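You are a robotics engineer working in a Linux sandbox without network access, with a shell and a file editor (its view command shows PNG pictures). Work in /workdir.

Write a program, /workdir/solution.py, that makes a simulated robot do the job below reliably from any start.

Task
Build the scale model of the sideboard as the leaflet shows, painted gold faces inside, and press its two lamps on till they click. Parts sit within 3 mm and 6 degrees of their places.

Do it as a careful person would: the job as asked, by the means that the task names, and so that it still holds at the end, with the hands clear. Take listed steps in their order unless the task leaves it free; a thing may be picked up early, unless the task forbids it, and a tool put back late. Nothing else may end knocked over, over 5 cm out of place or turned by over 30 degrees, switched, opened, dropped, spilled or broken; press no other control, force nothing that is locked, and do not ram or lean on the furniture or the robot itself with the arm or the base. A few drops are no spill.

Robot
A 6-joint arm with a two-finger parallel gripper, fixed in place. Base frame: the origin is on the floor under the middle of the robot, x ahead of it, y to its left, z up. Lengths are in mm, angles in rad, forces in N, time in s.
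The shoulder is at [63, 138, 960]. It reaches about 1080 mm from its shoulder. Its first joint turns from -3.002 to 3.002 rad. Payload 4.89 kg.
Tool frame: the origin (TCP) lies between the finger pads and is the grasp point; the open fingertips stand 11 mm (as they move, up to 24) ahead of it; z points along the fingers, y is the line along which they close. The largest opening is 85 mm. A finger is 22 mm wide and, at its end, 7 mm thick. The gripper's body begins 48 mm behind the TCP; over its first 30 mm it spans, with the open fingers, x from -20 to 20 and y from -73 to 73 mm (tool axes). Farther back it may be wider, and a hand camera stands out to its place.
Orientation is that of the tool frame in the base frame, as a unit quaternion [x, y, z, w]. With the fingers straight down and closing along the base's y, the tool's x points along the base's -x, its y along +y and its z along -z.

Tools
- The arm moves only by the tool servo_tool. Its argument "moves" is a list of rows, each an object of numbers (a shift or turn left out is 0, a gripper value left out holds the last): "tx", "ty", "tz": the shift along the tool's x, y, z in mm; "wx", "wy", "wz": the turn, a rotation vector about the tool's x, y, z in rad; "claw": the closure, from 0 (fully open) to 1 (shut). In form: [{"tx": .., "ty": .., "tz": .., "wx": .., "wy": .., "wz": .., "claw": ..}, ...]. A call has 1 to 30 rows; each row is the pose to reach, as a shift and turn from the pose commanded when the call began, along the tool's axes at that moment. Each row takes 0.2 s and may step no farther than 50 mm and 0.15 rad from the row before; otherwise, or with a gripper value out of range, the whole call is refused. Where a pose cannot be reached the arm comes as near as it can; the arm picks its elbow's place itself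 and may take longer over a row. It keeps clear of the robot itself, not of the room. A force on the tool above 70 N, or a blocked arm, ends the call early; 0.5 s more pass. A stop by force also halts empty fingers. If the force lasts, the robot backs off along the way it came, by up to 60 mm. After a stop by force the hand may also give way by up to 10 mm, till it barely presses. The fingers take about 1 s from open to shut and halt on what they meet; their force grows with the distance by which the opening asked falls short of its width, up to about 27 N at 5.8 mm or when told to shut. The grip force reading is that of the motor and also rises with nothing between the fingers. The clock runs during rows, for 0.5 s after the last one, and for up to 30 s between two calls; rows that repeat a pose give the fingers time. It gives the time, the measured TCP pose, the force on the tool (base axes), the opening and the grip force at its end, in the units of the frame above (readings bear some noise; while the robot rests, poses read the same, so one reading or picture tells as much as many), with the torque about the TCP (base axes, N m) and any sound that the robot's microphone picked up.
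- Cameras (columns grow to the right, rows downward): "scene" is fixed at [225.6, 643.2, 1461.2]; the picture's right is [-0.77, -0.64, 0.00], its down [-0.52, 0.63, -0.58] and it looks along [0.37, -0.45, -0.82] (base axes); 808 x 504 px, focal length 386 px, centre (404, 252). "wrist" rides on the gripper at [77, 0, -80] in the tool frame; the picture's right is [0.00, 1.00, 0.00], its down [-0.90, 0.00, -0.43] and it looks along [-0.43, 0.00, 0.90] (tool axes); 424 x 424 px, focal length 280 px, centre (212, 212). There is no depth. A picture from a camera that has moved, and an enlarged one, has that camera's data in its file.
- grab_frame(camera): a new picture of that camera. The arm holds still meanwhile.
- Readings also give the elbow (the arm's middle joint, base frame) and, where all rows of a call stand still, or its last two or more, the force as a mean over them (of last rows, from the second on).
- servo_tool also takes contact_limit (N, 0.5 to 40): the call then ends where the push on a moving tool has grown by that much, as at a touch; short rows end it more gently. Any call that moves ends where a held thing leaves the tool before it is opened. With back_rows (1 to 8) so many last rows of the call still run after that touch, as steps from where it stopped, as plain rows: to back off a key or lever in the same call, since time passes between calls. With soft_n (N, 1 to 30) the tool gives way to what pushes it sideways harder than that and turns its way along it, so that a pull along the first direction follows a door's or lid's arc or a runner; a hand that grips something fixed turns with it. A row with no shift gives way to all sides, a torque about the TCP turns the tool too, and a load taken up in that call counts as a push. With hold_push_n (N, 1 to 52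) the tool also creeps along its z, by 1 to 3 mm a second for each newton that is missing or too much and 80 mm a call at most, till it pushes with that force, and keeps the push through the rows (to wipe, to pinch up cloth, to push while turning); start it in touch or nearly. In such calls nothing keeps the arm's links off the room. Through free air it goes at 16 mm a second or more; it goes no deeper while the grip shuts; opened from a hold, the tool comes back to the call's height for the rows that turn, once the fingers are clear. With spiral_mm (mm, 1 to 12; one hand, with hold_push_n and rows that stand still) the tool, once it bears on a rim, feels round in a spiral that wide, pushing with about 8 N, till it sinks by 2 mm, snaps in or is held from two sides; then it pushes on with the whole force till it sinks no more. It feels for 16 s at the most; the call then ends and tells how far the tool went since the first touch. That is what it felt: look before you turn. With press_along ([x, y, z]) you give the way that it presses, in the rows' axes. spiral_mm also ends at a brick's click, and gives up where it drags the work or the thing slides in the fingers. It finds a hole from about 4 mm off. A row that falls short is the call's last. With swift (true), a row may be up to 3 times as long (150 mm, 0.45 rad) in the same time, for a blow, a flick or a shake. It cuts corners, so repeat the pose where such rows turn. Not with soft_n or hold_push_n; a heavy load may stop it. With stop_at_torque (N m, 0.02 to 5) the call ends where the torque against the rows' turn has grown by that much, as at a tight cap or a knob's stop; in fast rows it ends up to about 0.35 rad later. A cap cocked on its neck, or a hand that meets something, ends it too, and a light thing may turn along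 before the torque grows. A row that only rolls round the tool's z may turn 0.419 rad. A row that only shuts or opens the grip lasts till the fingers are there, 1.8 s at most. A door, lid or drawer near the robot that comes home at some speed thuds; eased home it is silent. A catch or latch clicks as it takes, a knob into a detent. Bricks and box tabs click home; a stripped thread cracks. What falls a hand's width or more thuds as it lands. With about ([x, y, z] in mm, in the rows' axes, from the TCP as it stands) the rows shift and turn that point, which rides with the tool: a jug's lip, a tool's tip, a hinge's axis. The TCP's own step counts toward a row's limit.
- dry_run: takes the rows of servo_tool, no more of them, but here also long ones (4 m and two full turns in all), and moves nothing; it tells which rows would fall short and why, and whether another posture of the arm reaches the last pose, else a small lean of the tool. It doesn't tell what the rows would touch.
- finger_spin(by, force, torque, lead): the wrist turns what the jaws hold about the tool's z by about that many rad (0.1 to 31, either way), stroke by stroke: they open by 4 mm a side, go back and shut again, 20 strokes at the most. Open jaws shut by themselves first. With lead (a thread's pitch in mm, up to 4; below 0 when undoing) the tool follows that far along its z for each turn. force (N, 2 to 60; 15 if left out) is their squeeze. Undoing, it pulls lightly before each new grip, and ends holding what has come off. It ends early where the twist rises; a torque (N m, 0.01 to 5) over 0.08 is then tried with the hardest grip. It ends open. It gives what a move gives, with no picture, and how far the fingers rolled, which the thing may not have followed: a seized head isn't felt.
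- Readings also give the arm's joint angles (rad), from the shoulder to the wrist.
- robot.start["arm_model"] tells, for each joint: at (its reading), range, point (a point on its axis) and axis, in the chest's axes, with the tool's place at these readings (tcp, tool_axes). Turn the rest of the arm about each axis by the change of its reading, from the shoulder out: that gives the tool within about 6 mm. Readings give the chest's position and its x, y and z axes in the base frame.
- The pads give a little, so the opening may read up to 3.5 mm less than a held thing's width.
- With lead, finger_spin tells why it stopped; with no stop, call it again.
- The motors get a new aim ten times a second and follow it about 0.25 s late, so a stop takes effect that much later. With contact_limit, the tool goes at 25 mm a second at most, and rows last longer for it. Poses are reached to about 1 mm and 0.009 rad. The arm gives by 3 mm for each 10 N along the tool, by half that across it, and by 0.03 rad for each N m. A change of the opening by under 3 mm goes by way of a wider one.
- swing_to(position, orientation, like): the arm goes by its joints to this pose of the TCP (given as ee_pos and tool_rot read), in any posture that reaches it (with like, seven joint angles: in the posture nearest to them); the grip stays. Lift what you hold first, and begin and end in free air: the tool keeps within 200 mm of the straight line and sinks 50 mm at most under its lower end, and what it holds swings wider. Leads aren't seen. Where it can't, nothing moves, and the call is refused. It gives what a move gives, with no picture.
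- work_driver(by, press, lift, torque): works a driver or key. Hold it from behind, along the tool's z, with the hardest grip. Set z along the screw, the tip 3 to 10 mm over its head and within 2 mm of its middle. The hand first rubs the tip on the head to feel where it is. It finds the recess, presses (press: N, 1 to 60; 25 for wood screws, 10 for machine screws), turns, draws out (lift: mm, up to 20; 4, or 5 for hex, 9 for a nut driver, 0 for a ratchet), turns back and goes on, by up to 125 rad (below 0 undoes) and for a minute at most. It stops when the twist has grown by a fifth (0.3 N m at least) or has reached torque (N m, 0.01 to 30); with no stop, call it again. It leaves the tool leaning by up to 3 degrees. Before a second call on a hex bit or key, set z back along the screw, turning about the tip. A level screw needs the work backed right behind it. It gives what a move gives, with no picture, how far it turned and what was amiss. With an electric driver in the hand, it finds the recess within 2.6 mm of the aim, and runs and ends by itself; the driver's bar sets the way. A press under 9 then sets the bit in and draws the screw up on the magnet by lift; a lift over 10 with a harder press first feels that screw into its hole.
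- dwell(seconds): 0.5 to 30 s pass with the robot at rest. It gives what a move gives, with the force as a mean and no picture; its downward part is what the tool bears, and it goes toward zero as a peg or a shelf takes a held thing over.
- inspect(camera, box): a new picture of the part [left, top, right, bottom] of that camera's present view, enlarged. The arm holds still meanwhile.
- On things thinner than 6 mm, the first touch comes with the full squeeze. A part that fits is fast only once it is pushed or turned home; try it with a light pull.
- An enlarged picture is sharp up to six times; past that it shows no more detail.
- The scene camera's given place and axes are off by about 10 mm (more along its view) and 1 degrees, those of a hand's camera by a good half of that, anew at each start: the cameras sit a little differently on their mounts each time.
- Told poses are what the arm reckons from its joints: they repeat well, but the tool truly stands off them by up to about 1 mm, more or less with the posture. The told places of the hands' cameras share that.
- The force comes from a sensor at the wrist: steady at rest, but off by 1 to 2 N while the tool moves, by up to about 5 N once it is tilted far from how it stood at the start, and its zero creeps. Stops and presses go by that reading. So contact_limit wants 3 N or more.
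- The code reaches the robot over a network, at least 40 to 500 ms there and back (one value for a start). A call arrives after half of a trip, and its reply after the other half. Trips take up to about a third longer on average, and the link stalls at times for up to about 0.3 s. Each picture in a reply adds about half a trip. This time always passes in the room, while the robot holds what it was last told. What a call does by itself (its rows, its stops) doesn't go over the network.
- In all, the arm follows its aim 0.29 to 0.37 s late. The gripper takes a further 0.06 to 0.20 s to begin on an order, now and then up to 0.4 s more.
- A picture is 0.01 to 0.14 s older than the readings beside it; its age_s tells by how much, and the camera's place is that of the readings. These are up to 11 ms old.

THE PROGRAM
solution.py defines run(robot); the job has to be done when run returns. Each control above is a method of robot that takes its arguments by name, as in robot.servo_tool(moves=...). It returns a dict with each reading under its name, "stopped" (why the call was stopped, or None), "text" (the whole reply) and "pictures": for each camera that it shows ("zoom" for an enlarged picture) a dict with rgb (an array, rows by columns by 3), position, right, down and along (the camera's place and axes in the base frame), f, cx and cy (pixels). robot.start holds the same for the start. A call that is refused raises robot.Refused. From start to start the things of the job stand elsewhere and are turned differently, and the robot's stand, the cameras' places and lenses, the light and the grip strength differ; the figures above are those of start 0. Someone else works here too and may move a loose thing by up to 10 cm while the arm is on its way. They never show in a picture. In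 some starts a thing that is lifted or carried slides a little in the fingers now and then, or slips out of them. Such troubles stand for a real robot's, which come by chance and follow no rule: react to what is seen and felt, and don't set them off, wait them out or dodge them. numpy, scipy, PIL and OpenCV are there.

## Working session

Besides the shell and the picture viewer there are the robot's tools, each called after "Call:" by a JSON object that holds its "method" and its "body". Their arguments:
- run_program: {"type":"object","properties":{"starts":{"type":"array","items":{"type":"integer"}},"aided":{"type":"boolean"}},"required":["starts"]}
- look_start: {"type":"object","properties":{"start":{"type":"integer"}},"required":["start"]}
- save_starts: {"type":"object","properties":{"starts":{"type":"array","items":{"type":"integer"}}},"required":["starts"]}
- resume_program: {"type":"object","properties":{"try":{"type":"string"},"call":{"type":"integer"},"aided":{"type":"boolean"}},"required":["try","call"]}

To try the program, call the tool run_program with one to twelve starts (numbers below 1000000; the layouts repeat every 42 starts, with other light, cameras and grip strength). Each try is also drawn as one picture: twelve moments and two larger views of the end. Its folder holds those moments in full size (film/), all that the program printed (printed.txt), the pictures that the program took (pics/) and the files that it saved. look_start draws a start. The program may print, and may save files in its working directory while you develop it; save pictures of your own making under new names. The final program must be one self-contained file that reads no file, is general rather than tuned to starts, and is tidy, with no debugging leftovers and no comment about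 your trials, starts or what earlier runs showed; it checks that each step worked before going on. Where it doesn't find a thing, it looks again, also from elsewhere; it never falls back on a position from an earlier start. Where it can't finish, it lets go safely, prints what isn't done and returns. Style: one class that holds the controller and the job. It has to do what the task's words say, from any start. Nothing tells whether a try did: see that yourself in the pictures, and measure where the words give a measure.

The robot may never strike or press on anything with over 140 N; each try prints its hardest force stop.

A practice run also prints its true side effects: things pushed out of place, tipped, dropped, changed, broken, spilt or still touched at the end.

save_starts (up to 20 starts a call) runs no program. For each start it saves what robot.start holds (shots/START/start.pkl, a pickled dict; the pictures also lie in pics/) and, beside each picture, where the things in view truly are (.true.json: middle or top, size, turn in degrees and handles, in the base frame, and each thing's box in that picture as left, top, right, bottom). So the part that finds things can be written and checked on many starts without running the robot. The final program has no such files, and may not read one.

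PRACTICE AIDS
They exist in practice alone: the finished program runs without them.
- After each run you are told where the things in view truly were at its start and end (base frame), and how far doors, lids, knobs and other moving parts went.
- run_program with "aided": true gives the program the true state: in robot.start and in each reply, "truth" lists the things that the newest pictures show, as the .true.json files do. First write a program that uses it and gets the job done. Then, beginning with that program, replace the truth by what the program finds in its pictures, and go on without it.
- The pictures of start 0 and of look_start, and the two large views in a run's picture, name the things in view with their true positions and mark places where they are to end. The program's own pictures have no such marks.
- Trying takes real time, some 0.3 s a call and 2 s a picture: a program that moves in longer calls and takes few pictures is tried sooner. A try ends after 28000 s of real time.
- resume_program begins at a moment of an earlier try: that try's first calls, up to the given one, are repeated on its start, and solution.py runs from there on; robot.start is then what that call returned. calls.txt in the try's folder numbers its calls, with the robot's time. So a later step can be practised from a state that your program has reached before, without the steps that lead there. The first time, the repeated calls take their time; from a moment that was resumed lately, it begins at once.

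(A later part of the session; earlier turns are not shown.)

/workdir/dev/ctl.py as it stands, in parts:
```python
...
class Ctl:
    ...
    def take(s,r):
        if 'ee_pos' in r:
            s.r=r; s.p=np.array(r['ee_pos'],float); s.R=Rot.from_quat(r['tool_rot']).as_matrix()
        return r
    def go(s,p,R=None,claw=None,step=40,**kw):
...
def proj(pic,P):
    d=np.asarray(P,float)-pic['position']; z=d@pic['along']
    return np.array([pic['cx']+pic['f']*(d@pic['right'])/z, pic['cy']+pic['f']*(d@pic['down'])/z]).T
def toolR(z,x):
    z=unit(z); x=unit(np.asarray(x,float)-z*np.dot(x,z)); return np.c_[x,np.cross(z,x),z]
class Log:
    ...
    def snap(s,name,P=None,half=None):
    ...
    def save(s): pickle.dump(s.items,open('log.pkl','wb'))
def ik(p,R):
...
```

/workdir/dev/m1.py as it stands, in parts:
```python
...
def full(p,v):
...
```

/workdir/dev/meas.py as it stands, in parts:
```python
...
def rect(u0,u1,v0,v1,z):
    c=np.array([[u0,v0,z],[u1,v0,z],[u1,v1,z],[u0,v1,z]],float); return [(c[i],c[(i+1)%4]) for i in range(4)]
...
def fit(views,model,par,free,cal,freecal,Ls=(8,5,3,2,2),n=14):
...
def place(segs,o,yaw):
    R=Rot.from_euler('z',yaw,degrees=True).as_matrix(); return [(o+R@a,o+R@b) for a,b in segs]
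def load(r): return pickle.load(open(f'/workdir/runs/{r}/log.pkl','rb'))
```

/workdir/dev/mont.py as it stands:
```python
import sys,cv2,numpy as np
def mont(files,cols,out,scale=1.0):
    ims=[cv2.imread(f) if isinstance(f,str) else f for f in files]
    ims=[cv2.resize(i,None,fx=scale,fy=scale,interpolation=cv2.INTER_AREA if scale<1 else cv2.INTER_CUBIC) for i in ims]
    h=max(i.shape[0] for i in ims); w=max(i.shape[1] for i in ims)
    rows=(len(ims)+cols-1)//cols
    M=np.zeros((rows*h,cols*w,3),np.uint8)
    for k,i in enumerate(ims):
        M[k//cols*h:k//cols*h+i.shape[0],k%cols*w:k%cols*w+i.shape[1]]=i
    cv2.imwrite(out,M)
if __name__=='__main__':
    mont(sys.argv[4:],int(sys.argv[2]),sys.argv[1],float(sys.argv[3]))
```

```bash
cd /workdir; head -27 runs/009_start0/printed.txt; cd dev; python3 - <<'EOF'
from meas import *
np.set_printoptions(precision=1,suppress=True,linewidth=150)
L=pickle.load(open('../runs/009_start0/log.pkl','rb'))
q0=None
for tag,pc,Rc,p,R,q in L[:40]:
    a=ik(pc,Rc); b=ik(p,R); print(tag.ljust(18),(b-a)*1000, np.array(q)*1000)
EOF
```

```text
[30, 0, 0] err [-0.1  0.2 -0.4] rot [-0.  2.  2.] 1.1
[-30, 0, 0] err [-0.2  0.2 -0.9] rot [ 0. -2.  0.] 2.3
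[0, 30, 0] err [ 0.  -0.1 -0.4] rot [-2.  2. -0.] 3.6
[0, -30, 0] err [ 0.4 -0.1 -0.2] rot [2. 0. 2.] 4.8
[0, 0, 30] err [ 0.4 -0.3  0.4] rot [0. 0. 0.] 6.0
[0, 0, -30] err [ 0.2 -0.1 -0.3] rot [ 0.  2. -0.] 7.3
[30, 0, 0] slow err [ 0.8 -0.1  0.2] rot [ 0.  2. -0.] 9.5
[-30, 0, 0] slow err [ 0.2 -0.1 -0.1] rot [0. 0. 0.] 11.8
[0, 30, 0] slow err [0.1 0.1 0.1] rot [0. 0. 0.] 14.0
[0, -30, 0] slow err [ 0.4 -0.3  0. ] rot [0. 0. 0.] 16.3
[0, 0, 30] slow err [ 0.2 -0.2  0.3] rot [0. 0. 0.] 18.6
[0, 0, -30] slow err [ 0.4 -0.1 -0.5] rot [0. 0. 0.] 20.8
[30, 0, 0] rep err [ 0.2 -0.3 -0.5] rot [0. 0. 0.] 22.6
[-30, 0, 0] rep err [ 0.  -0.1 -0.2] rot [0. 0. 0.] 24.5
[0, 30, 0] rep err [ 0.  -0.1  0. ] rot [0. 0. 0.] 26.3
[0, -30, 0] rep err [0.  0.4 0. ] rot [0. 0. 0.] 28.2
y+0.4 err [0.  0.1 0. ] rot [0. 0. 0.] 29.4
y+0.4 err [ 0.  -0.3  0. ] rot [0. 0. 0.] 30.7
y+0.4 err [ 0.4 -0.3  0. ] rot [-0.  0.  2.] 31.9
y+0.4 err [ 0.3 -0.7  0. ] rot [0. 0. 0.] 33.2
y+0.4 err [-0.3  0.1 -0.1] rot [0. 0. 0.] 34.4
y+0.4 err [0.4 0.1 0.1] rot [0. 0. 0.] 35.7
y+0.4 err [ 0.4 -0.3  0.1] rot [0. 0. 0.] 36.9
y+0.4 err [-0.1  0.2  0. ] rot [0. 0. 0.] 38.2
y+0.4 err [ 0.1 -0.4  0. ] rot [0. 0. 0.] 39.4
y+0.4 err [ 0.2  0.5 -0.1] rot [-0.  0.  2.] 40.7
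y-0.4 err [0.2 0.6 0. ] rot [0. 0. 0.] 41.9
[30, 0, 0]         [ 0.4  1.1 -0.7 -1.6  0.  -1.6] [ -21.   72.    0. 1695. 1766. 1573.  -21.]
[-30, 0, 0]        [ 0.4 -1.   3.8  4.9 -0.   0.4] [ -23.   -2.    0. 1773. 1773. 1573.  -23.]
[0, 30, 0]         [ 0.7  1.5 -1.  -1.7  1.9  0.7] [  40.   19.    0. 1749. 1770. 1574.   40.]
[0, -30, 0]        [-1.2  0.7 -0.2  0.5 -2.  -3.2] [ -23.    0.    0. 1770. 1770. 1571.  -24.]
[0, 0, 30]         [-0.6  0.7 -1.7 -1.  -0.  -0.6] [ -23.  -12.    0. 1703. 1693. 1573.  -23.]
[0, 0, -30]        [-0.2  1.6 -1.3 -1.7  0.  -0.2] [ -23.    0.    0. 1770. 1770. 1573.  -23.]
[30, 0, 0] slow    [-0.2  2.8 -4.  -3.3  0.  -0.2] [ -21.   72.    0. 1695. 1766. 1573.  -21.]
[-30, 0, 0] slow   [-0.2  0.5 -0.2  0.3 -0.  -0.2] [ -23.   -2.    0. 1770. 1770. 1573.  -23.]
[0, 30, 0] slow    [ 0.2  0.3 -0.5 -0.3  0.   0.2] [  40.   19.    0. 1749. 1770. 1573.   38.]
[0, -30, 0] slow   [-0.6  0.8 -0.8 -0.  -0.  -0.6] [ -23.    0.    0. 1770. 1770. 1573.  -24.]
[0, 0, 30] slow    [-0.4  0.3 -1.  -0.8 -0.  -0.4] [ -23.  -12.    0. 1703. 1693. 1573.  -23.]
[0, 0, -30] slow   [-0.2  1.1  0.2  1.3 -0.  -0.2] [ -23.    0.    0. 1770. 1772. 1573.  -23.]
[30, 0, 0] rep     [-0.6  0.5  0.7  1.3 -0.  -0.6] [ -21.   70.    0. 1696. 1768. 1573.  -23.]
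[-30, 0, 0] rep    [-0.2  0.   0.5  0.5 -0.  -0.2] [ -23.   -2.    0. 1770. 1770. 1573.  -23.]
[0, 30, 0] rep     [-0.2 -0.1  0.1  0.  -0.  -0.2] [  38.   19.    0. 1751. 1770. 1573.   37.]
[0, -30, 0] rep    [ 0.8  0.2 -0.2 -0.   0.   0.8] [ -23.    0.    0. 1770. 1770. 1573.  -23.]
y+0.4              [ 0.2  0.1 -0.1 -0.   0.   0.2] [ -23.    0.    0. 1770. 1770. 1573.  -23.]
y+0.4              [-0.6 -0.2  0.2  0.  -0.  -0.6] [ -23.    0.    0. 1770. 1770. 1573.  -23.]
y+0.4              [-0.6  0.8 -0.8  0.  -0.  -2.6] [ -19.    0.    0. 1768. 1770. 1573.  -21.]
y+0.4              [-1.4  0.3 -0.3  0.  -0.  -1.4] [ -19.    0.    0. 1768. 1770. 1573.  -21.]
y+0.4              [ 0.2 -0.6  0.9  0.3  0.   0.2] [ -17.   -2.    0. 1770. 1770. 1573.  -19.]
y+0.4              [ 0.2  1.  -1.2 -0.3  0.   0.2] [ -17.    2.    0. 1766. 1770. 1573.  -17.]
y+0.4              [-0.6  0.7 -1.  -0.3 -0.  -0.6] [ -17.    2.    0. 1768. 1770. 1573.  -17.]
y+0.4              [ 0.4 -0.1  0.1 -0.   0.   0.4] [ -16.    0.    0. 1768. 1770. 1573.  -16.]
y+0.4              [-0.8 -0.   0.   0.  -0.  -0.8] [ -16.    0.    0. 1768. 1770. 1573.  -17.]
y+0.4              [ 1.   0.8 -0.6  0.3  0.  -1. ] [ -14.    2.    0. 1766. 1770. 1573.  -14.]
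y-0.4              [ 1.2  0.8 -0.8 -0.   0.   1.2] [ -14.    2.    0. 1766. 1770. 1573.  -14.]
y-0.4              [ 0.2  1.4 -1.9 -0.5  0.   0.2] [ -16.    2.    0. 1766. 1770. 1573.  -16.]
y-0.4              [-0.4  0.2  0.1  0.3 -0.  -0.4] [ -17.    0.    0. 1768. 1770. 1573.  -17.]
y-0.4              [ 0.4  0.4 -0.4 -0.   0.   0.4] [ -17.    0.    0. 1768. 1770. 1573.  -17.]
y-0.4              [ 0.   1.1 -1.4 -0.3  0.   0. ] [ -17.    2.    0. 1766. 1770. 1573.  -19.]
y-0.4              [ 0.6  1.3 -1.6 -0.3  0.   0.6] [ -17.    2.    0. 1766. 1770. 1573.  -19.]
y-0.4              [ 0.4 -0.5  0.8  0.3  0.   0.4] [ -19.    0.    0. 1770. 1770. 1573.  -21.]
y-0.4              [ 1.2 -0.1  0.3  0.3  0.   1.2] [ -19.    0.    0. 1770. 1770. 1573.  -21.]
y-0.4              [ 0.4  1.2 -1.7 -0.5  0.   0.4] [ -21.    0.    0. 1768. 1770. 1573.  -23.]
y-0.4              [-0.  -0.9  0.9  0.  -0.  -0. ] [ -23.   -2.    0. 1770. 1770. 1573.  -23.]
y+20               [ 1.2  0.5 -1.1 -0.6  2.   1.2] [  19.   12.    0. 1756. 1770. 1574.   19.]
down10             [ 0.3  2.  -3.1 -3.1 -0.1  0.3] [  19.   17.    0. 1777. 1794. 1573.   19.]
y-20               [-1.  -0.3  0.1 -0.3 -2.  -3. ] [ -23.    3.    0. 1791. 1796. 1571.  -24.]
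down10             [-0.4  0.  -0.3 -2.3  0.  -0.4] [ -23.    9.    0. 1812. 1822. 1573.  -23.]
```

```bash
cd /workdir
cat > dev/truth.py <<'EOF'
import json,pickle,numpy as np
U=np.array([1,-1,0])/2**.5; V=np.array([1,1,0])/2**.5; Z=np.array([0,0,1.])
def things(s):
    d=json.load(open(f'/workdir/shots/{s%42}/pics/000_scene.true.json'))['things']
    for t in json.load(open(f'/workdir/shots/{s%42}/pics/000_wrist.true.json'))['things']:
        if not any(t['centre']==q['centre'] for q in d): d.append(t)
    return d
def origin(s):
    lp=[t for t in things(s) if t['name']=='long model panel'][0]
    o=np.array(lp['centre'])-130*V; o[2]=740; return o
def start(s): return pickle.load(open(f'/workdir/shots/{s}/start.pkl','rb'))
EOF
cd dev; python3 - <<'EOF'
from truth import *
from ctl import proj
import cv2
np.set_printoptions(precision=2,suppress=True,linewidth=200)
for s in range(20):
    st=start(s); O=origin(s); pic=st['pictures']['scene']; im=cv2.GaussianBlur(pic['rgb'].astype(np.float32),(0,0),.7)+2
    def col(P):
        x=proj(pic,np.array(P)).round().astype(int); x=x[(x[:,0]>=0)&(x[:,0]<808)&(x[:,1]>=0)&(x[:,1]<504)]
        if not len(x): return np.full(3,np.nan)
        c=np.median(im[x[:,1],x[:,0]],0); return np.array([np.log(c[0]/c[1]),np.log(c[1]/c[2]),np.log(c[1])])
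    W=lambda u,v,z:O+U*u+V*v+Z*z
    tab=col([W(u,v,0) for u in (-170,-450,450,170) for v in (-180,-100,170)])
    g=np.median(im.reshape(-1,3),0)
    lam=[np.array(t['centre'])+[0,8,40] for t in things(s) if 'lamp' in t['name']]
    top=[np.array(t['centre'])+[0,0,3] for t in things(s) if 'top' in t['name']]
    print(s,'tab',tab,'med',np.log(g[:2]/g[1:]),'gold',col([W(u,0,52) for u in (-90,-60,60,90)])-tab,'wood',col([W(u,70,16) for u in (-220,-250,-390,-300)]+[W(290,-40,6),W(290,-80,6)])-tab,'lamp',col(lam)-tab,'top',col(top)-tab)
EOF
```

```text
0 tab [0.   0.11 4.95] med [0.02 0.17] gold [0.14 0.41 0.1 ] wood [ 0.1   0.14 -0.02] lamp [0.04 0.03 0.37] top [-0.19  0.06 -0.22]
1 tab [0.01 0.12 5.06] med [0.02 0.2 ] gold [0.13 0.44 0.02] wood [ 0.08  0.24 -0.25] lamp [0.02 0.02 0.31] top [-0.19  0.05 -0.29]
2 tab [0.02 0.12 5.09] med [0.02 0.18] gold [0.08 0.26 0.25] wood [0.14 0.21 0.06] lamp [0.04 0.06 0.3 ] top [-0.06 -0.04  0.16]
3 tab [-0.02  0.09  4.91] med [0.02 0.17] gold [0.14 0.44 0.08] wood [0.16 0.33 0.02] lamp [ 0.1   0.15 -0.32] top [-0.2   0.08 -0.3 ]
4 tab [0.02 0.12 5.01] med [0.01 0.15] gold [0.1  0.3  0.22] wood [0.13 0.22 0.07] lamp [0.02 0.05 0.31] top [-0.03 -0.09  0.51]
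5 tab [-0.01  0.09  4.96] med [0.01 0.16] gold [0.12 0.4  0.11] wood [0.1  0.18 0.19] lamp [0.02 0.04 0.4 ] top [-0.23  0.06 -0.28]
6 tab [0.17 0.22 4.96] med [0.19 0.3 ] gold [0.1  0.33 0.16] wood [0.1  0.16 0.15] lamp [0.01 0.02 0.32] top [-0.06 -0.08  0.25]
7 tab [0.04 0.15 4.98] med [0.05 0.18] gold [0.1  0.32 0.16] wood [0.11 0.18 0.1 ] lamp [0.01 0.04 0.29] top [-0.05 -0.07  0.37]
8 tab [0.07 0.15 5.08] med [0.08 0.22] gold [ 0.09  0.22 -0.17] wood [-0.18  0.13 -0.67] lamp [ 0.02  0.04 -0.01] top [-0.04  0.03 -0.3 ]
9 tab [0.05 0.15 4.86] med [0.1  0.21] gold [0.14 0.41 0.09] wood [0.13 0.22 0.15] lamp [0.03 0.06 0.33] top [-0.05 -0.06  0.27]
10 tab [0.04 0.17 4.96] med [0.07 0.19] gold [0.14 0.41 0.01] wood [0.14 0.19 0.04] lamp [-0.01 -0.05  0.03] top [-0.2  -0.01 -0.2 ]
11 tab [0.06 0.12 5.  ] med [0.06 0.22] gold [0.1  0.36 0.14] wood [0.09 0.17 0.07] lamp [0.01 0.05 0.34] top [-0.06 -0.06  0.39]
12 tab [-0.    0.09  4.94] med [0.04 0.18] gold [0.14 0.46 0.03] wood [0.13 0.45 0.03] lamp [0.02 0.04 0.16] top [-0.24  0.08 -0.36]
13 tab [0.05 0.14 4.98] med [0.06 0.19] gold [0.12 0.44 0.09] wood [-0.02  0.3  -0.17] lamp [0.02 0.02 0.4 ] top [-0.24  0.06 -0.28]
14 tab [0.04 0.09 4.92] med [0.07 0.19] gold [ 0.21  0.44 -0.33] wood [ 0.    0.28 -0.29] lamp [ 0.14  0.24 -0.62] top [-0.01 -0.   -0.05]
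15 tab [-0.06  0.05  5.01] med [-0.03  0.12] gold [0.13 0.43 0.06] wood [ 0.12  0.2  -0.03] lamp [0.02 0.04 0.33] top [-0.2   0.04 -0.26]
16 tab [0.01 0.1  4.8 ] med [0.01 0.14] gold [0.11 0.33 0.27] wood [0.15 0.23 0.09] lamp [0.04 0.1  0.32] top [-0.03 -0.06 -0.51]
17 tab [0.06 0.15 4.86] med [0.07 0.21] gold [0.09 0.33 0.2 ] wood [0.12 0.21 0.09] lamp [0.02 0.06 0.32] top [-0.04 -0.09  0.5 ]
18 tab [0.06 0.14 4.98] med [0.08 0.23] gold [0.1  0.33 0.14] wood [0.11 0.21 0.09] lamp [0.02 0.03 0.34] top [-0.05 -0.07  0.29]
19 tab [0.03 0.14 5.04] med [0.06 0.2 ] gold [0.12 0.4  0.03] wood [ 0.16  0.26 -0.02] lamp [ 0.06  0.12 -0.18] top [-0.18  0.06 -0.28]
```

```bash
cd /workdir/dev; python3 - <<'EOF'
from truth import *
from scipy.spatial.transform import Rotation as Rot
np.set_printoptions(precision=3,suppress=True,linewidth=200)
for s in range(0,20,3):
    st=start(s); p=st['pictures']['wrist']; R=Rot.from_quat(st['tool_rot']).as_matrix()
    print(s,R.T@(p['position']-st['ee_pos']),R.T@p['along'],R.T@p['right'],p['f'],p['rgb'].shape,st['arm_model']['range'][0],st['arm_model']['point'][0],st['arm_model']['range'][6])
EOF
cd /workdir; python3 dev/mont.py /tmp/m.png 5 0.7 $(for i in 1 2 3 4 5 6 7 8 9 10 11 12 13 14 15; do echo shots/$i/pics/000_wrist.png; done)
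```

```text
0 [ 77.341  -0.559 -79.554] [-0.43  -0.     0.903] [0.002 1.    0.001] 280.0 (424, 424, 3) [-2.96706, 2.96706] [60.0, 0.0, 0.0] [-3.05433, 3.05433]
3 [ 76.3   0.6 -79.3] [-0.429 -0.001  0.903] [0.002 1.    0.002] 280.0 (424, 424, 3) [-2.96706, 2.96706] [60.0, 0.0, 0.0] [-3.05433, 3.05433]
6 [ 77.4   0.2 -79.2] [-0.431  0.001  0.902] [-0.001  1.    -0.002] 280.0 (424, 424, 3) [-2.96706, 2.96706] [60.0, 0.0, 0.0] [-3.05433, 3.05433]
9 [ 76.2   0.1 -79.3] [-0.43  -0.002  0.903] [-0.002  1.     0.001] 280.0 (424, 424, 3) [-2.96706, 2.96706] [60.0, 0.0, 0.0] [-3.05433, 3.05433]
12 [ 77.1   0.9 -79.7] [-0.43  -0.001  0.903] [0.    1.    0.001] 280.0 (424, 424, 3) [-2.96706, 2.96706] [60.0, 0.0, 0.0] [-3.05433, 3.05433]
15 [ 77.641   0.3   -79.655] [-0.43   0.     0.903] [ 0.001  1.    -0.   ] 280.0 (424, 424, 3) [-2.96706, 2.96706] [60.0, 0.0, 0.0] [-3.05433, 3.05433]
18 [ 76.8   0.6 -79.6] [-0.429 -0.001  0.903] [-0.002  1.     0.001] 280.0 (424, 424, 3) [-2.96706, 2.96706] [60.0, 0.0, 0.0] [-3.05433, 3.05433]
```

View /tmp/m.png

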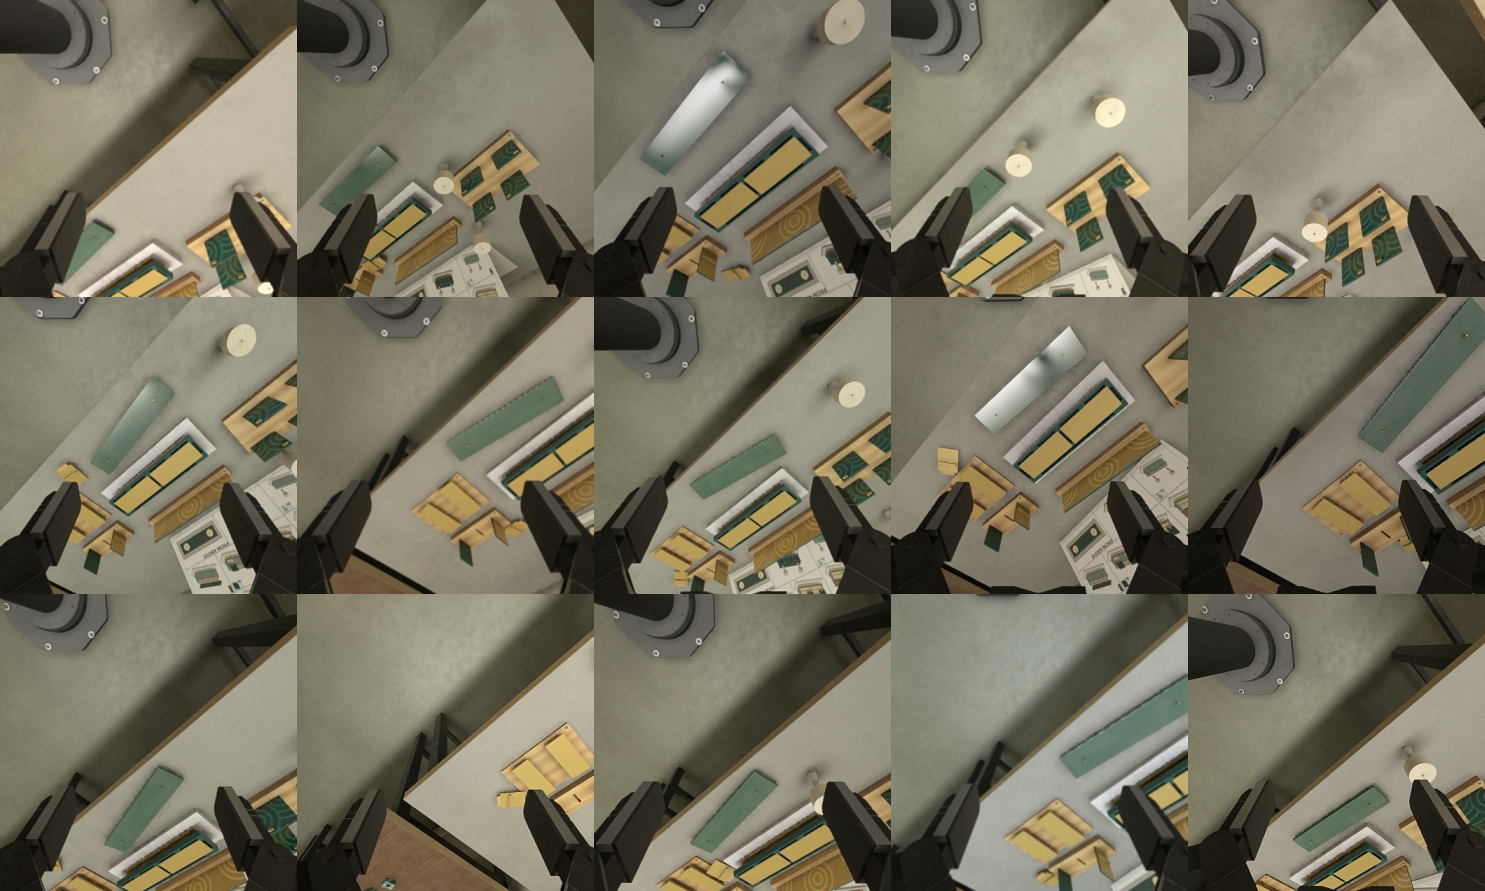

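```bash
cd /workdir/dev; python3 - <<'EOF'
from meas import *
np.set_printoptions(precision=3,suppress=True,linewidth=200)
for r in ('005_start0','006_start0','008_start0'):
    for v in load(r)[::4]:
        p=v['pic']; R=v['R']
        print(v['name'].ljust(12),R.T@(p['position']-v['p']),R.T@p['along'],R.T@p['right'],p['age_s'])
EOF
```

```text
base         [ 77.326  -0.219 -78.971] [-0.43  -0.     0.903] [-0.  1.  0.] 0.047
base100      [ 77.432  -0.432 -79.031] [-0.43  -0.     0.903] [-0.001  1.    -0.   ] 0.025
all          [ 77.754   0.386 -79.008] [-0.427 -0.002  0.904] [0.001 1.    0.003] 0.045
all          [ 76.131   0.756 -79.844] [-0.429 -0.001  0.903] [0.001 1.    0.001] 0.031
all          [ 76.395   0.841 -79.792] [-0.429 -0.001  0.903] [0.001 1.    0.001] 0.051
lamp         [ 76.5     0.987 -79.408] [-0.428 -0.001  0.904] [0.001 1.    0.001] 0.037
top          [ 76.412   0.878 -79.551] [-0.428 -0.001  0.904] [0.001 1.    0.001] 0.019
all          [ 76.072  -0.213 -80.781] [-0.428  0.002  0.904] [ 0.003  1.    -0.001] 0.022
top          [ 76.998  -0.18  -79.669] [-0.435  0.002  0.9  ] [ 0.001  1.    -0.001] 0.044
door         [ 75.957  -0.321 -79.461] [-0.43   0.001  0.903] [ 0.001  1.    -0.001] 0.035
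door         [ 77.907  -0.108 -79.418] [-0.431 -0.001  0.902] [-0.     1.     0.001] 0.045
end_pre      [ 78.047   0.186 -79.602] [-0.431 -0.001  0.902] [0.001 1.    0.001] 0.049
end2_pre     [ 77.956   0.061 -79.227] [-0.43   0.     0.903] [0.002 1.    0.001] 0.049
long_pre     [ 76.804  -0.479 -79.658] [-0.431  0.001  0.903] [ 0.001  1.    -0.   ] 0.041
door_pre     [ 76.817  -0.646 -79.032] [-0.432  0.     0.902] [0.002 1.    0.001] 0.04
top_pre      [ 76.806  -0.74  -79.115] [-0.431  0.001  0.902] [ 0.001  1.    -0.001] 0.045
lamp_pre     [ 77.812   0.029 -79.333] [-0.432 -0.001  0.902] [0.002 1.    0.003] 0.031
end          [ 77.335   0.327 -79.827] [-0.429 -0.001  0.903] [0.001 1.    0.002] 0.043
```

```bash
cd /workdir; cat > dev/e7.py <<'EOF'
def run(robot):
    np.set_printoptions(precision=2,suppress=True,linewidth=160)
    c=Ctl(robot); L=Log(c)
    O=np.array([639.5,412.6,740.])
    c.go(O+Z*170,toolR(-Z,-V))
    st={'p':c.p.copy(),'R':c.R.copy()}; first={}
    def mv(tag,d,n=1,**kw):
        d=np.array(d,float)
        rows=[dict(zip(('tx','ty','tz'),map(float,d*i/n))) for i in range(1,n+1)]
        c.take(robot.servo_tool(moves=rows,**kw)); st['p']=st['p']+st['R']@d
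        pic=L.snap(tag,O+Z*52,36); L.items[-1]['cmd']=st['p'].copy()
        first.setdefault('c',pic['position']-st['p']); first.setdefault('p',c.p-st['p'])
        print(tag,st['R'].T@(c.p-st['p']-first['p']),'cam',st['R'].T@(pic['position']-st['p']-first['c']),1000*pic['along'],1000*pic['right'])
    mv('a',[0,0,-3])
    for i in range(8): mv('y',[0,.4,0])
    for i in range(6): mv('x',[.4,0,0])
    mv('Y',[0,-20,0]); mv('Y',[0,20,0]); mv('Z',[0,0,20]); mv('Z',[0,0,-20]); mv('X',[20,0,0]); mv('X',[-20,0,0])
    L.save()
EOF
cat dev/ctl.py dev/e7.py > solution.py
```

```text
(no output)
```

Call:
{"method": "run_program", "body": {"starts": [0]}}

```text
start 0: the program ran to its end; ended at 41 s after 43 calls; force stops 0; side effects: none; picture: runs/010_start0/film.png
truly, at the start (base frame, mm): model end panel middle [861.0, 313.0, 782.0], turned 45.0 degrees; model end panel middle [949.0, 224.0, 782.0], turned -135.0 degrees; model divider middle [813.0, 355.0, 747.0], turned -136.0 degrees; model shelf middle [786.0, 212.0, 757.0], turned 41.0 degrees; model shelf middle [849.0, 148.0, 757.0], turned 45.0 degrees; long model panel middle [732.0, 506.0, 782.0], turned -45.0 degrees; left-hand model door middle [470.0, 625.0, 782.0], turned -45.0 degrees; left-hand model door middle [480.0, 728.0, 782.0], turned -45.0 degrees; right-hand model door middle [399.0, 696.0, 782.0], turned -45.0 degrees; right-hand model door middle [547.0, 660.0, 782.0], turned -45.0 degrees; model top middle [586.0, 254.0, 751.0], turned -45.0 degrees; model lamp middle [390.0, 470.0, 784.0], turned 8.0 degrees; model lamp middle [455.0, 518.0, 784.0], turned 138.0 degrees; model base middle [640.0, 414.0, 766.0], turned -45.0 degrees
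truly, at the end (base frame, mm): model divider middle [813.0, 355.0, 747.0], turned -136.0 degrees; model shelf middle [786.0, 212.0, 757.0], turned 41.0 degrees; model shelf middle [849.0, 148.0, 757.0], turned 45.0 degrees; long model panel middle [732.0, 506.0, 782.0], turned -45.0 degrees; left-hand model door middle [470.0, 625.0, 782.0], turned -45.0 degrees; left-hand model door middle [480.0, 728.0, 782.0], turned -45.0 degrees; right-hand model door middle [399.0, 696.0, 782.0], turned -45.0 degrees; right-hand model door middle [547.0, 660.0, 782.0], turned -45.0 degrees; model top middle [586.0, 254.0, 751.0], turned -45.0 degrees; model lamp middle [390.0, 470.0, 784.0], turned 8.0 degrees; model lamp middle [455.0, 518.0, 784.0], turned 138.0 degrees; model base middle [640.0, 414.0, 766.0], turned -45.0 degrees; leaflet middle [804.0, 630.0, 873.0], turned -42.0 degrees
a [0. 0. 0.] cam [0. 0. 0.] [ 302.6  299.8 -904.7] [-709.3  704.9   -3.6]
y [-0.07 -0.33 -0.  ] cam [ 0.  -0.4 -0. ] [ 302.6  299.8 -904.7] [-709.3  704.9   -3.6]
y [-0.    0.19  0.2 ] cam [-0.22  0.12  0.1 ] [ 302.8  299.8 -904.6] [-709.   705.2   -3.7]
y [-0.   -0.21  0.2 ] cam [-0.29 -0.35  0.09] [ 302.8  299.8 -904.6] [-709.   705.2   -3.6]
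y [-0.   -0.61  0.2 ] cam [-0.29 -0.75  0.09] [ 302.8  299.8 -904.6] [-709.   705.2   -3.6]
y [-0.29 -0.3  -0.11] cam [-0.43 -0.02  0.09] [ 302.8  299.9 -904.6] [-709.3  704.9   -3.8]
y [-0.29 -0.7  -0.11] cam [-0.43 -0.42  0.19] [ 302.7  299.9 -904.6] [-709.3  704.9   -3.7]
y [-0.22  0.24  0.19] cam [-0.43  0.17  0.19] [ 302.9  299.6 -904.6] [-709.2  705.    -4.1]
y [-0.22 -0.3   0.09] cam [-0.43 -0.23  0.19] [ 302.9  299.6 -904.6] [-709.2  705.    -4. ]
x [-0.62 -0.3   0.09] cam [-0.83 -0.23  0.19] [ 302.9  299.6 -904.6] [-709.2  705.    -4. ]
x [-0.17 -0.16 -0.01] cam [-0.24 -0.37  0.09] [ 303.   299.8 -904.6] [-709.2  705.    -4. ]
x [-0.57 -0.16 -0.01] cam [-0.64 -0.37  0.19] [ 302.9  299.8 -904.6] [-709.2  705.    -3.9]
x [-0.97 -0.16 -0.01] cam [-1.04 -0.37  0.19] [ 302.9  299.8 -904.6] [-709.2  705.    -3.9]
x [-0.1  -0.01 -0.  ] cam [-0.67 -0.3   0.1 ] [ 302.9  299.7 -904.6] [-709.   705.2   -3.9]
x [-0.57  0.06 -0.  ] cam [-1.07 -0.3   0.2 ] [ 302.9  299.7 -904.6] [-709.   705.2   -3.8]
Y [-0.58 -0.09  0.28] cam [-0.51 -0.02 -0.02] [ 302.5  299.9 -904.8] [-709.4  704.8   -3.6]
Y [-0.57 -0.65  0.1 ] cam [-0.36 -0.15  0.1 ] [ 302.6  299.9 -904.7] [-709.6  704.6   -3.7]
Z [-0.76 -0.64 -0.4 ] cam [-0.76 -0.36  0.1 ] [ 303.1  299.9 -904.6] [-709.4  704.8   -4. ]
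Z [-0.43 -0.22 -0.  ] cam [-0.57 -0.37  0.1 ] [ 302.6  299.6 -904.8] [-709.1  705.1   -3.8]
X [-0.49 -0.3   0.32] cam [-0.7  -0.09  0.02] [ 303.   299.9 -904.5] [-709.2  705.    -3.8]
X [ 0.06 -0.01  0.6 ] cam [-0.36  0.27  0.4 ] [ 302.4  299.7 -904.8] [-709.3  704.9   -3.6]
```

```bash
cd /workdir/dev; cat > m4.py <<'EOF'
from meas import *
import meas,io,contextlib
A=load('010_start0')
bp,cal=pickle.load(open('/tmp/cal0.pkl','rb'))
def floor(p,v):
    s=rect(3.6,30,-23.6,23.6,0)+rect(-30,-3.6,-23.6,23.6,0); s=[s[i] for i in (0,2,3,4,5,6)]
    return place(s,np.array([p['x'],p['y'],792.3]),-45)
FEAT[0]='gold'
for v in A:
    with contextlib.redirect_stdout(io.StringIO()):
        p,_=fit([v],floor,dict(x=639.5,y=412.6),['x','y'],cal,False,Ls=(8,4,2))
    print(v['name'],v['R'].T@[p['x']-639.5,p['y']-412.6,0])
EOF
python3 m4.py
```

```text
a [0.57 0.1  0.  ]
y [0.55 0.11 0.  ]
y [ 0.46 -0.01  0.  ]
y [ 0.37 -0.05  0.  ]
y [ 0.37 -0.05  0.  ]
y [0.31 0.09 0.  ]
y [0.33 0.1  0.  ]
y [ 0.45 -0.    0.  ]
y [0.44 0.04 0.  ]
x [0.43 0.06 0.  ]
x [ 0.38 -0.17  0.  ]
x [ 0.41 -0.17  0.  ]
x [ 0.42 -0.17  0.  ]
x [ 0.17 -0.21  0.  ]
x [ 0.2  -0.21  0.  ]
Y [0.57 0.09 0.  ]
Y [0.73 0.19 0.  ]
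Z [0.63 0.01 0.  ]
Z [ 0.51 -0.02  0.  ]
X [0.31 0.06 0.  ]
X [0.43 0.31 0.  ]
```

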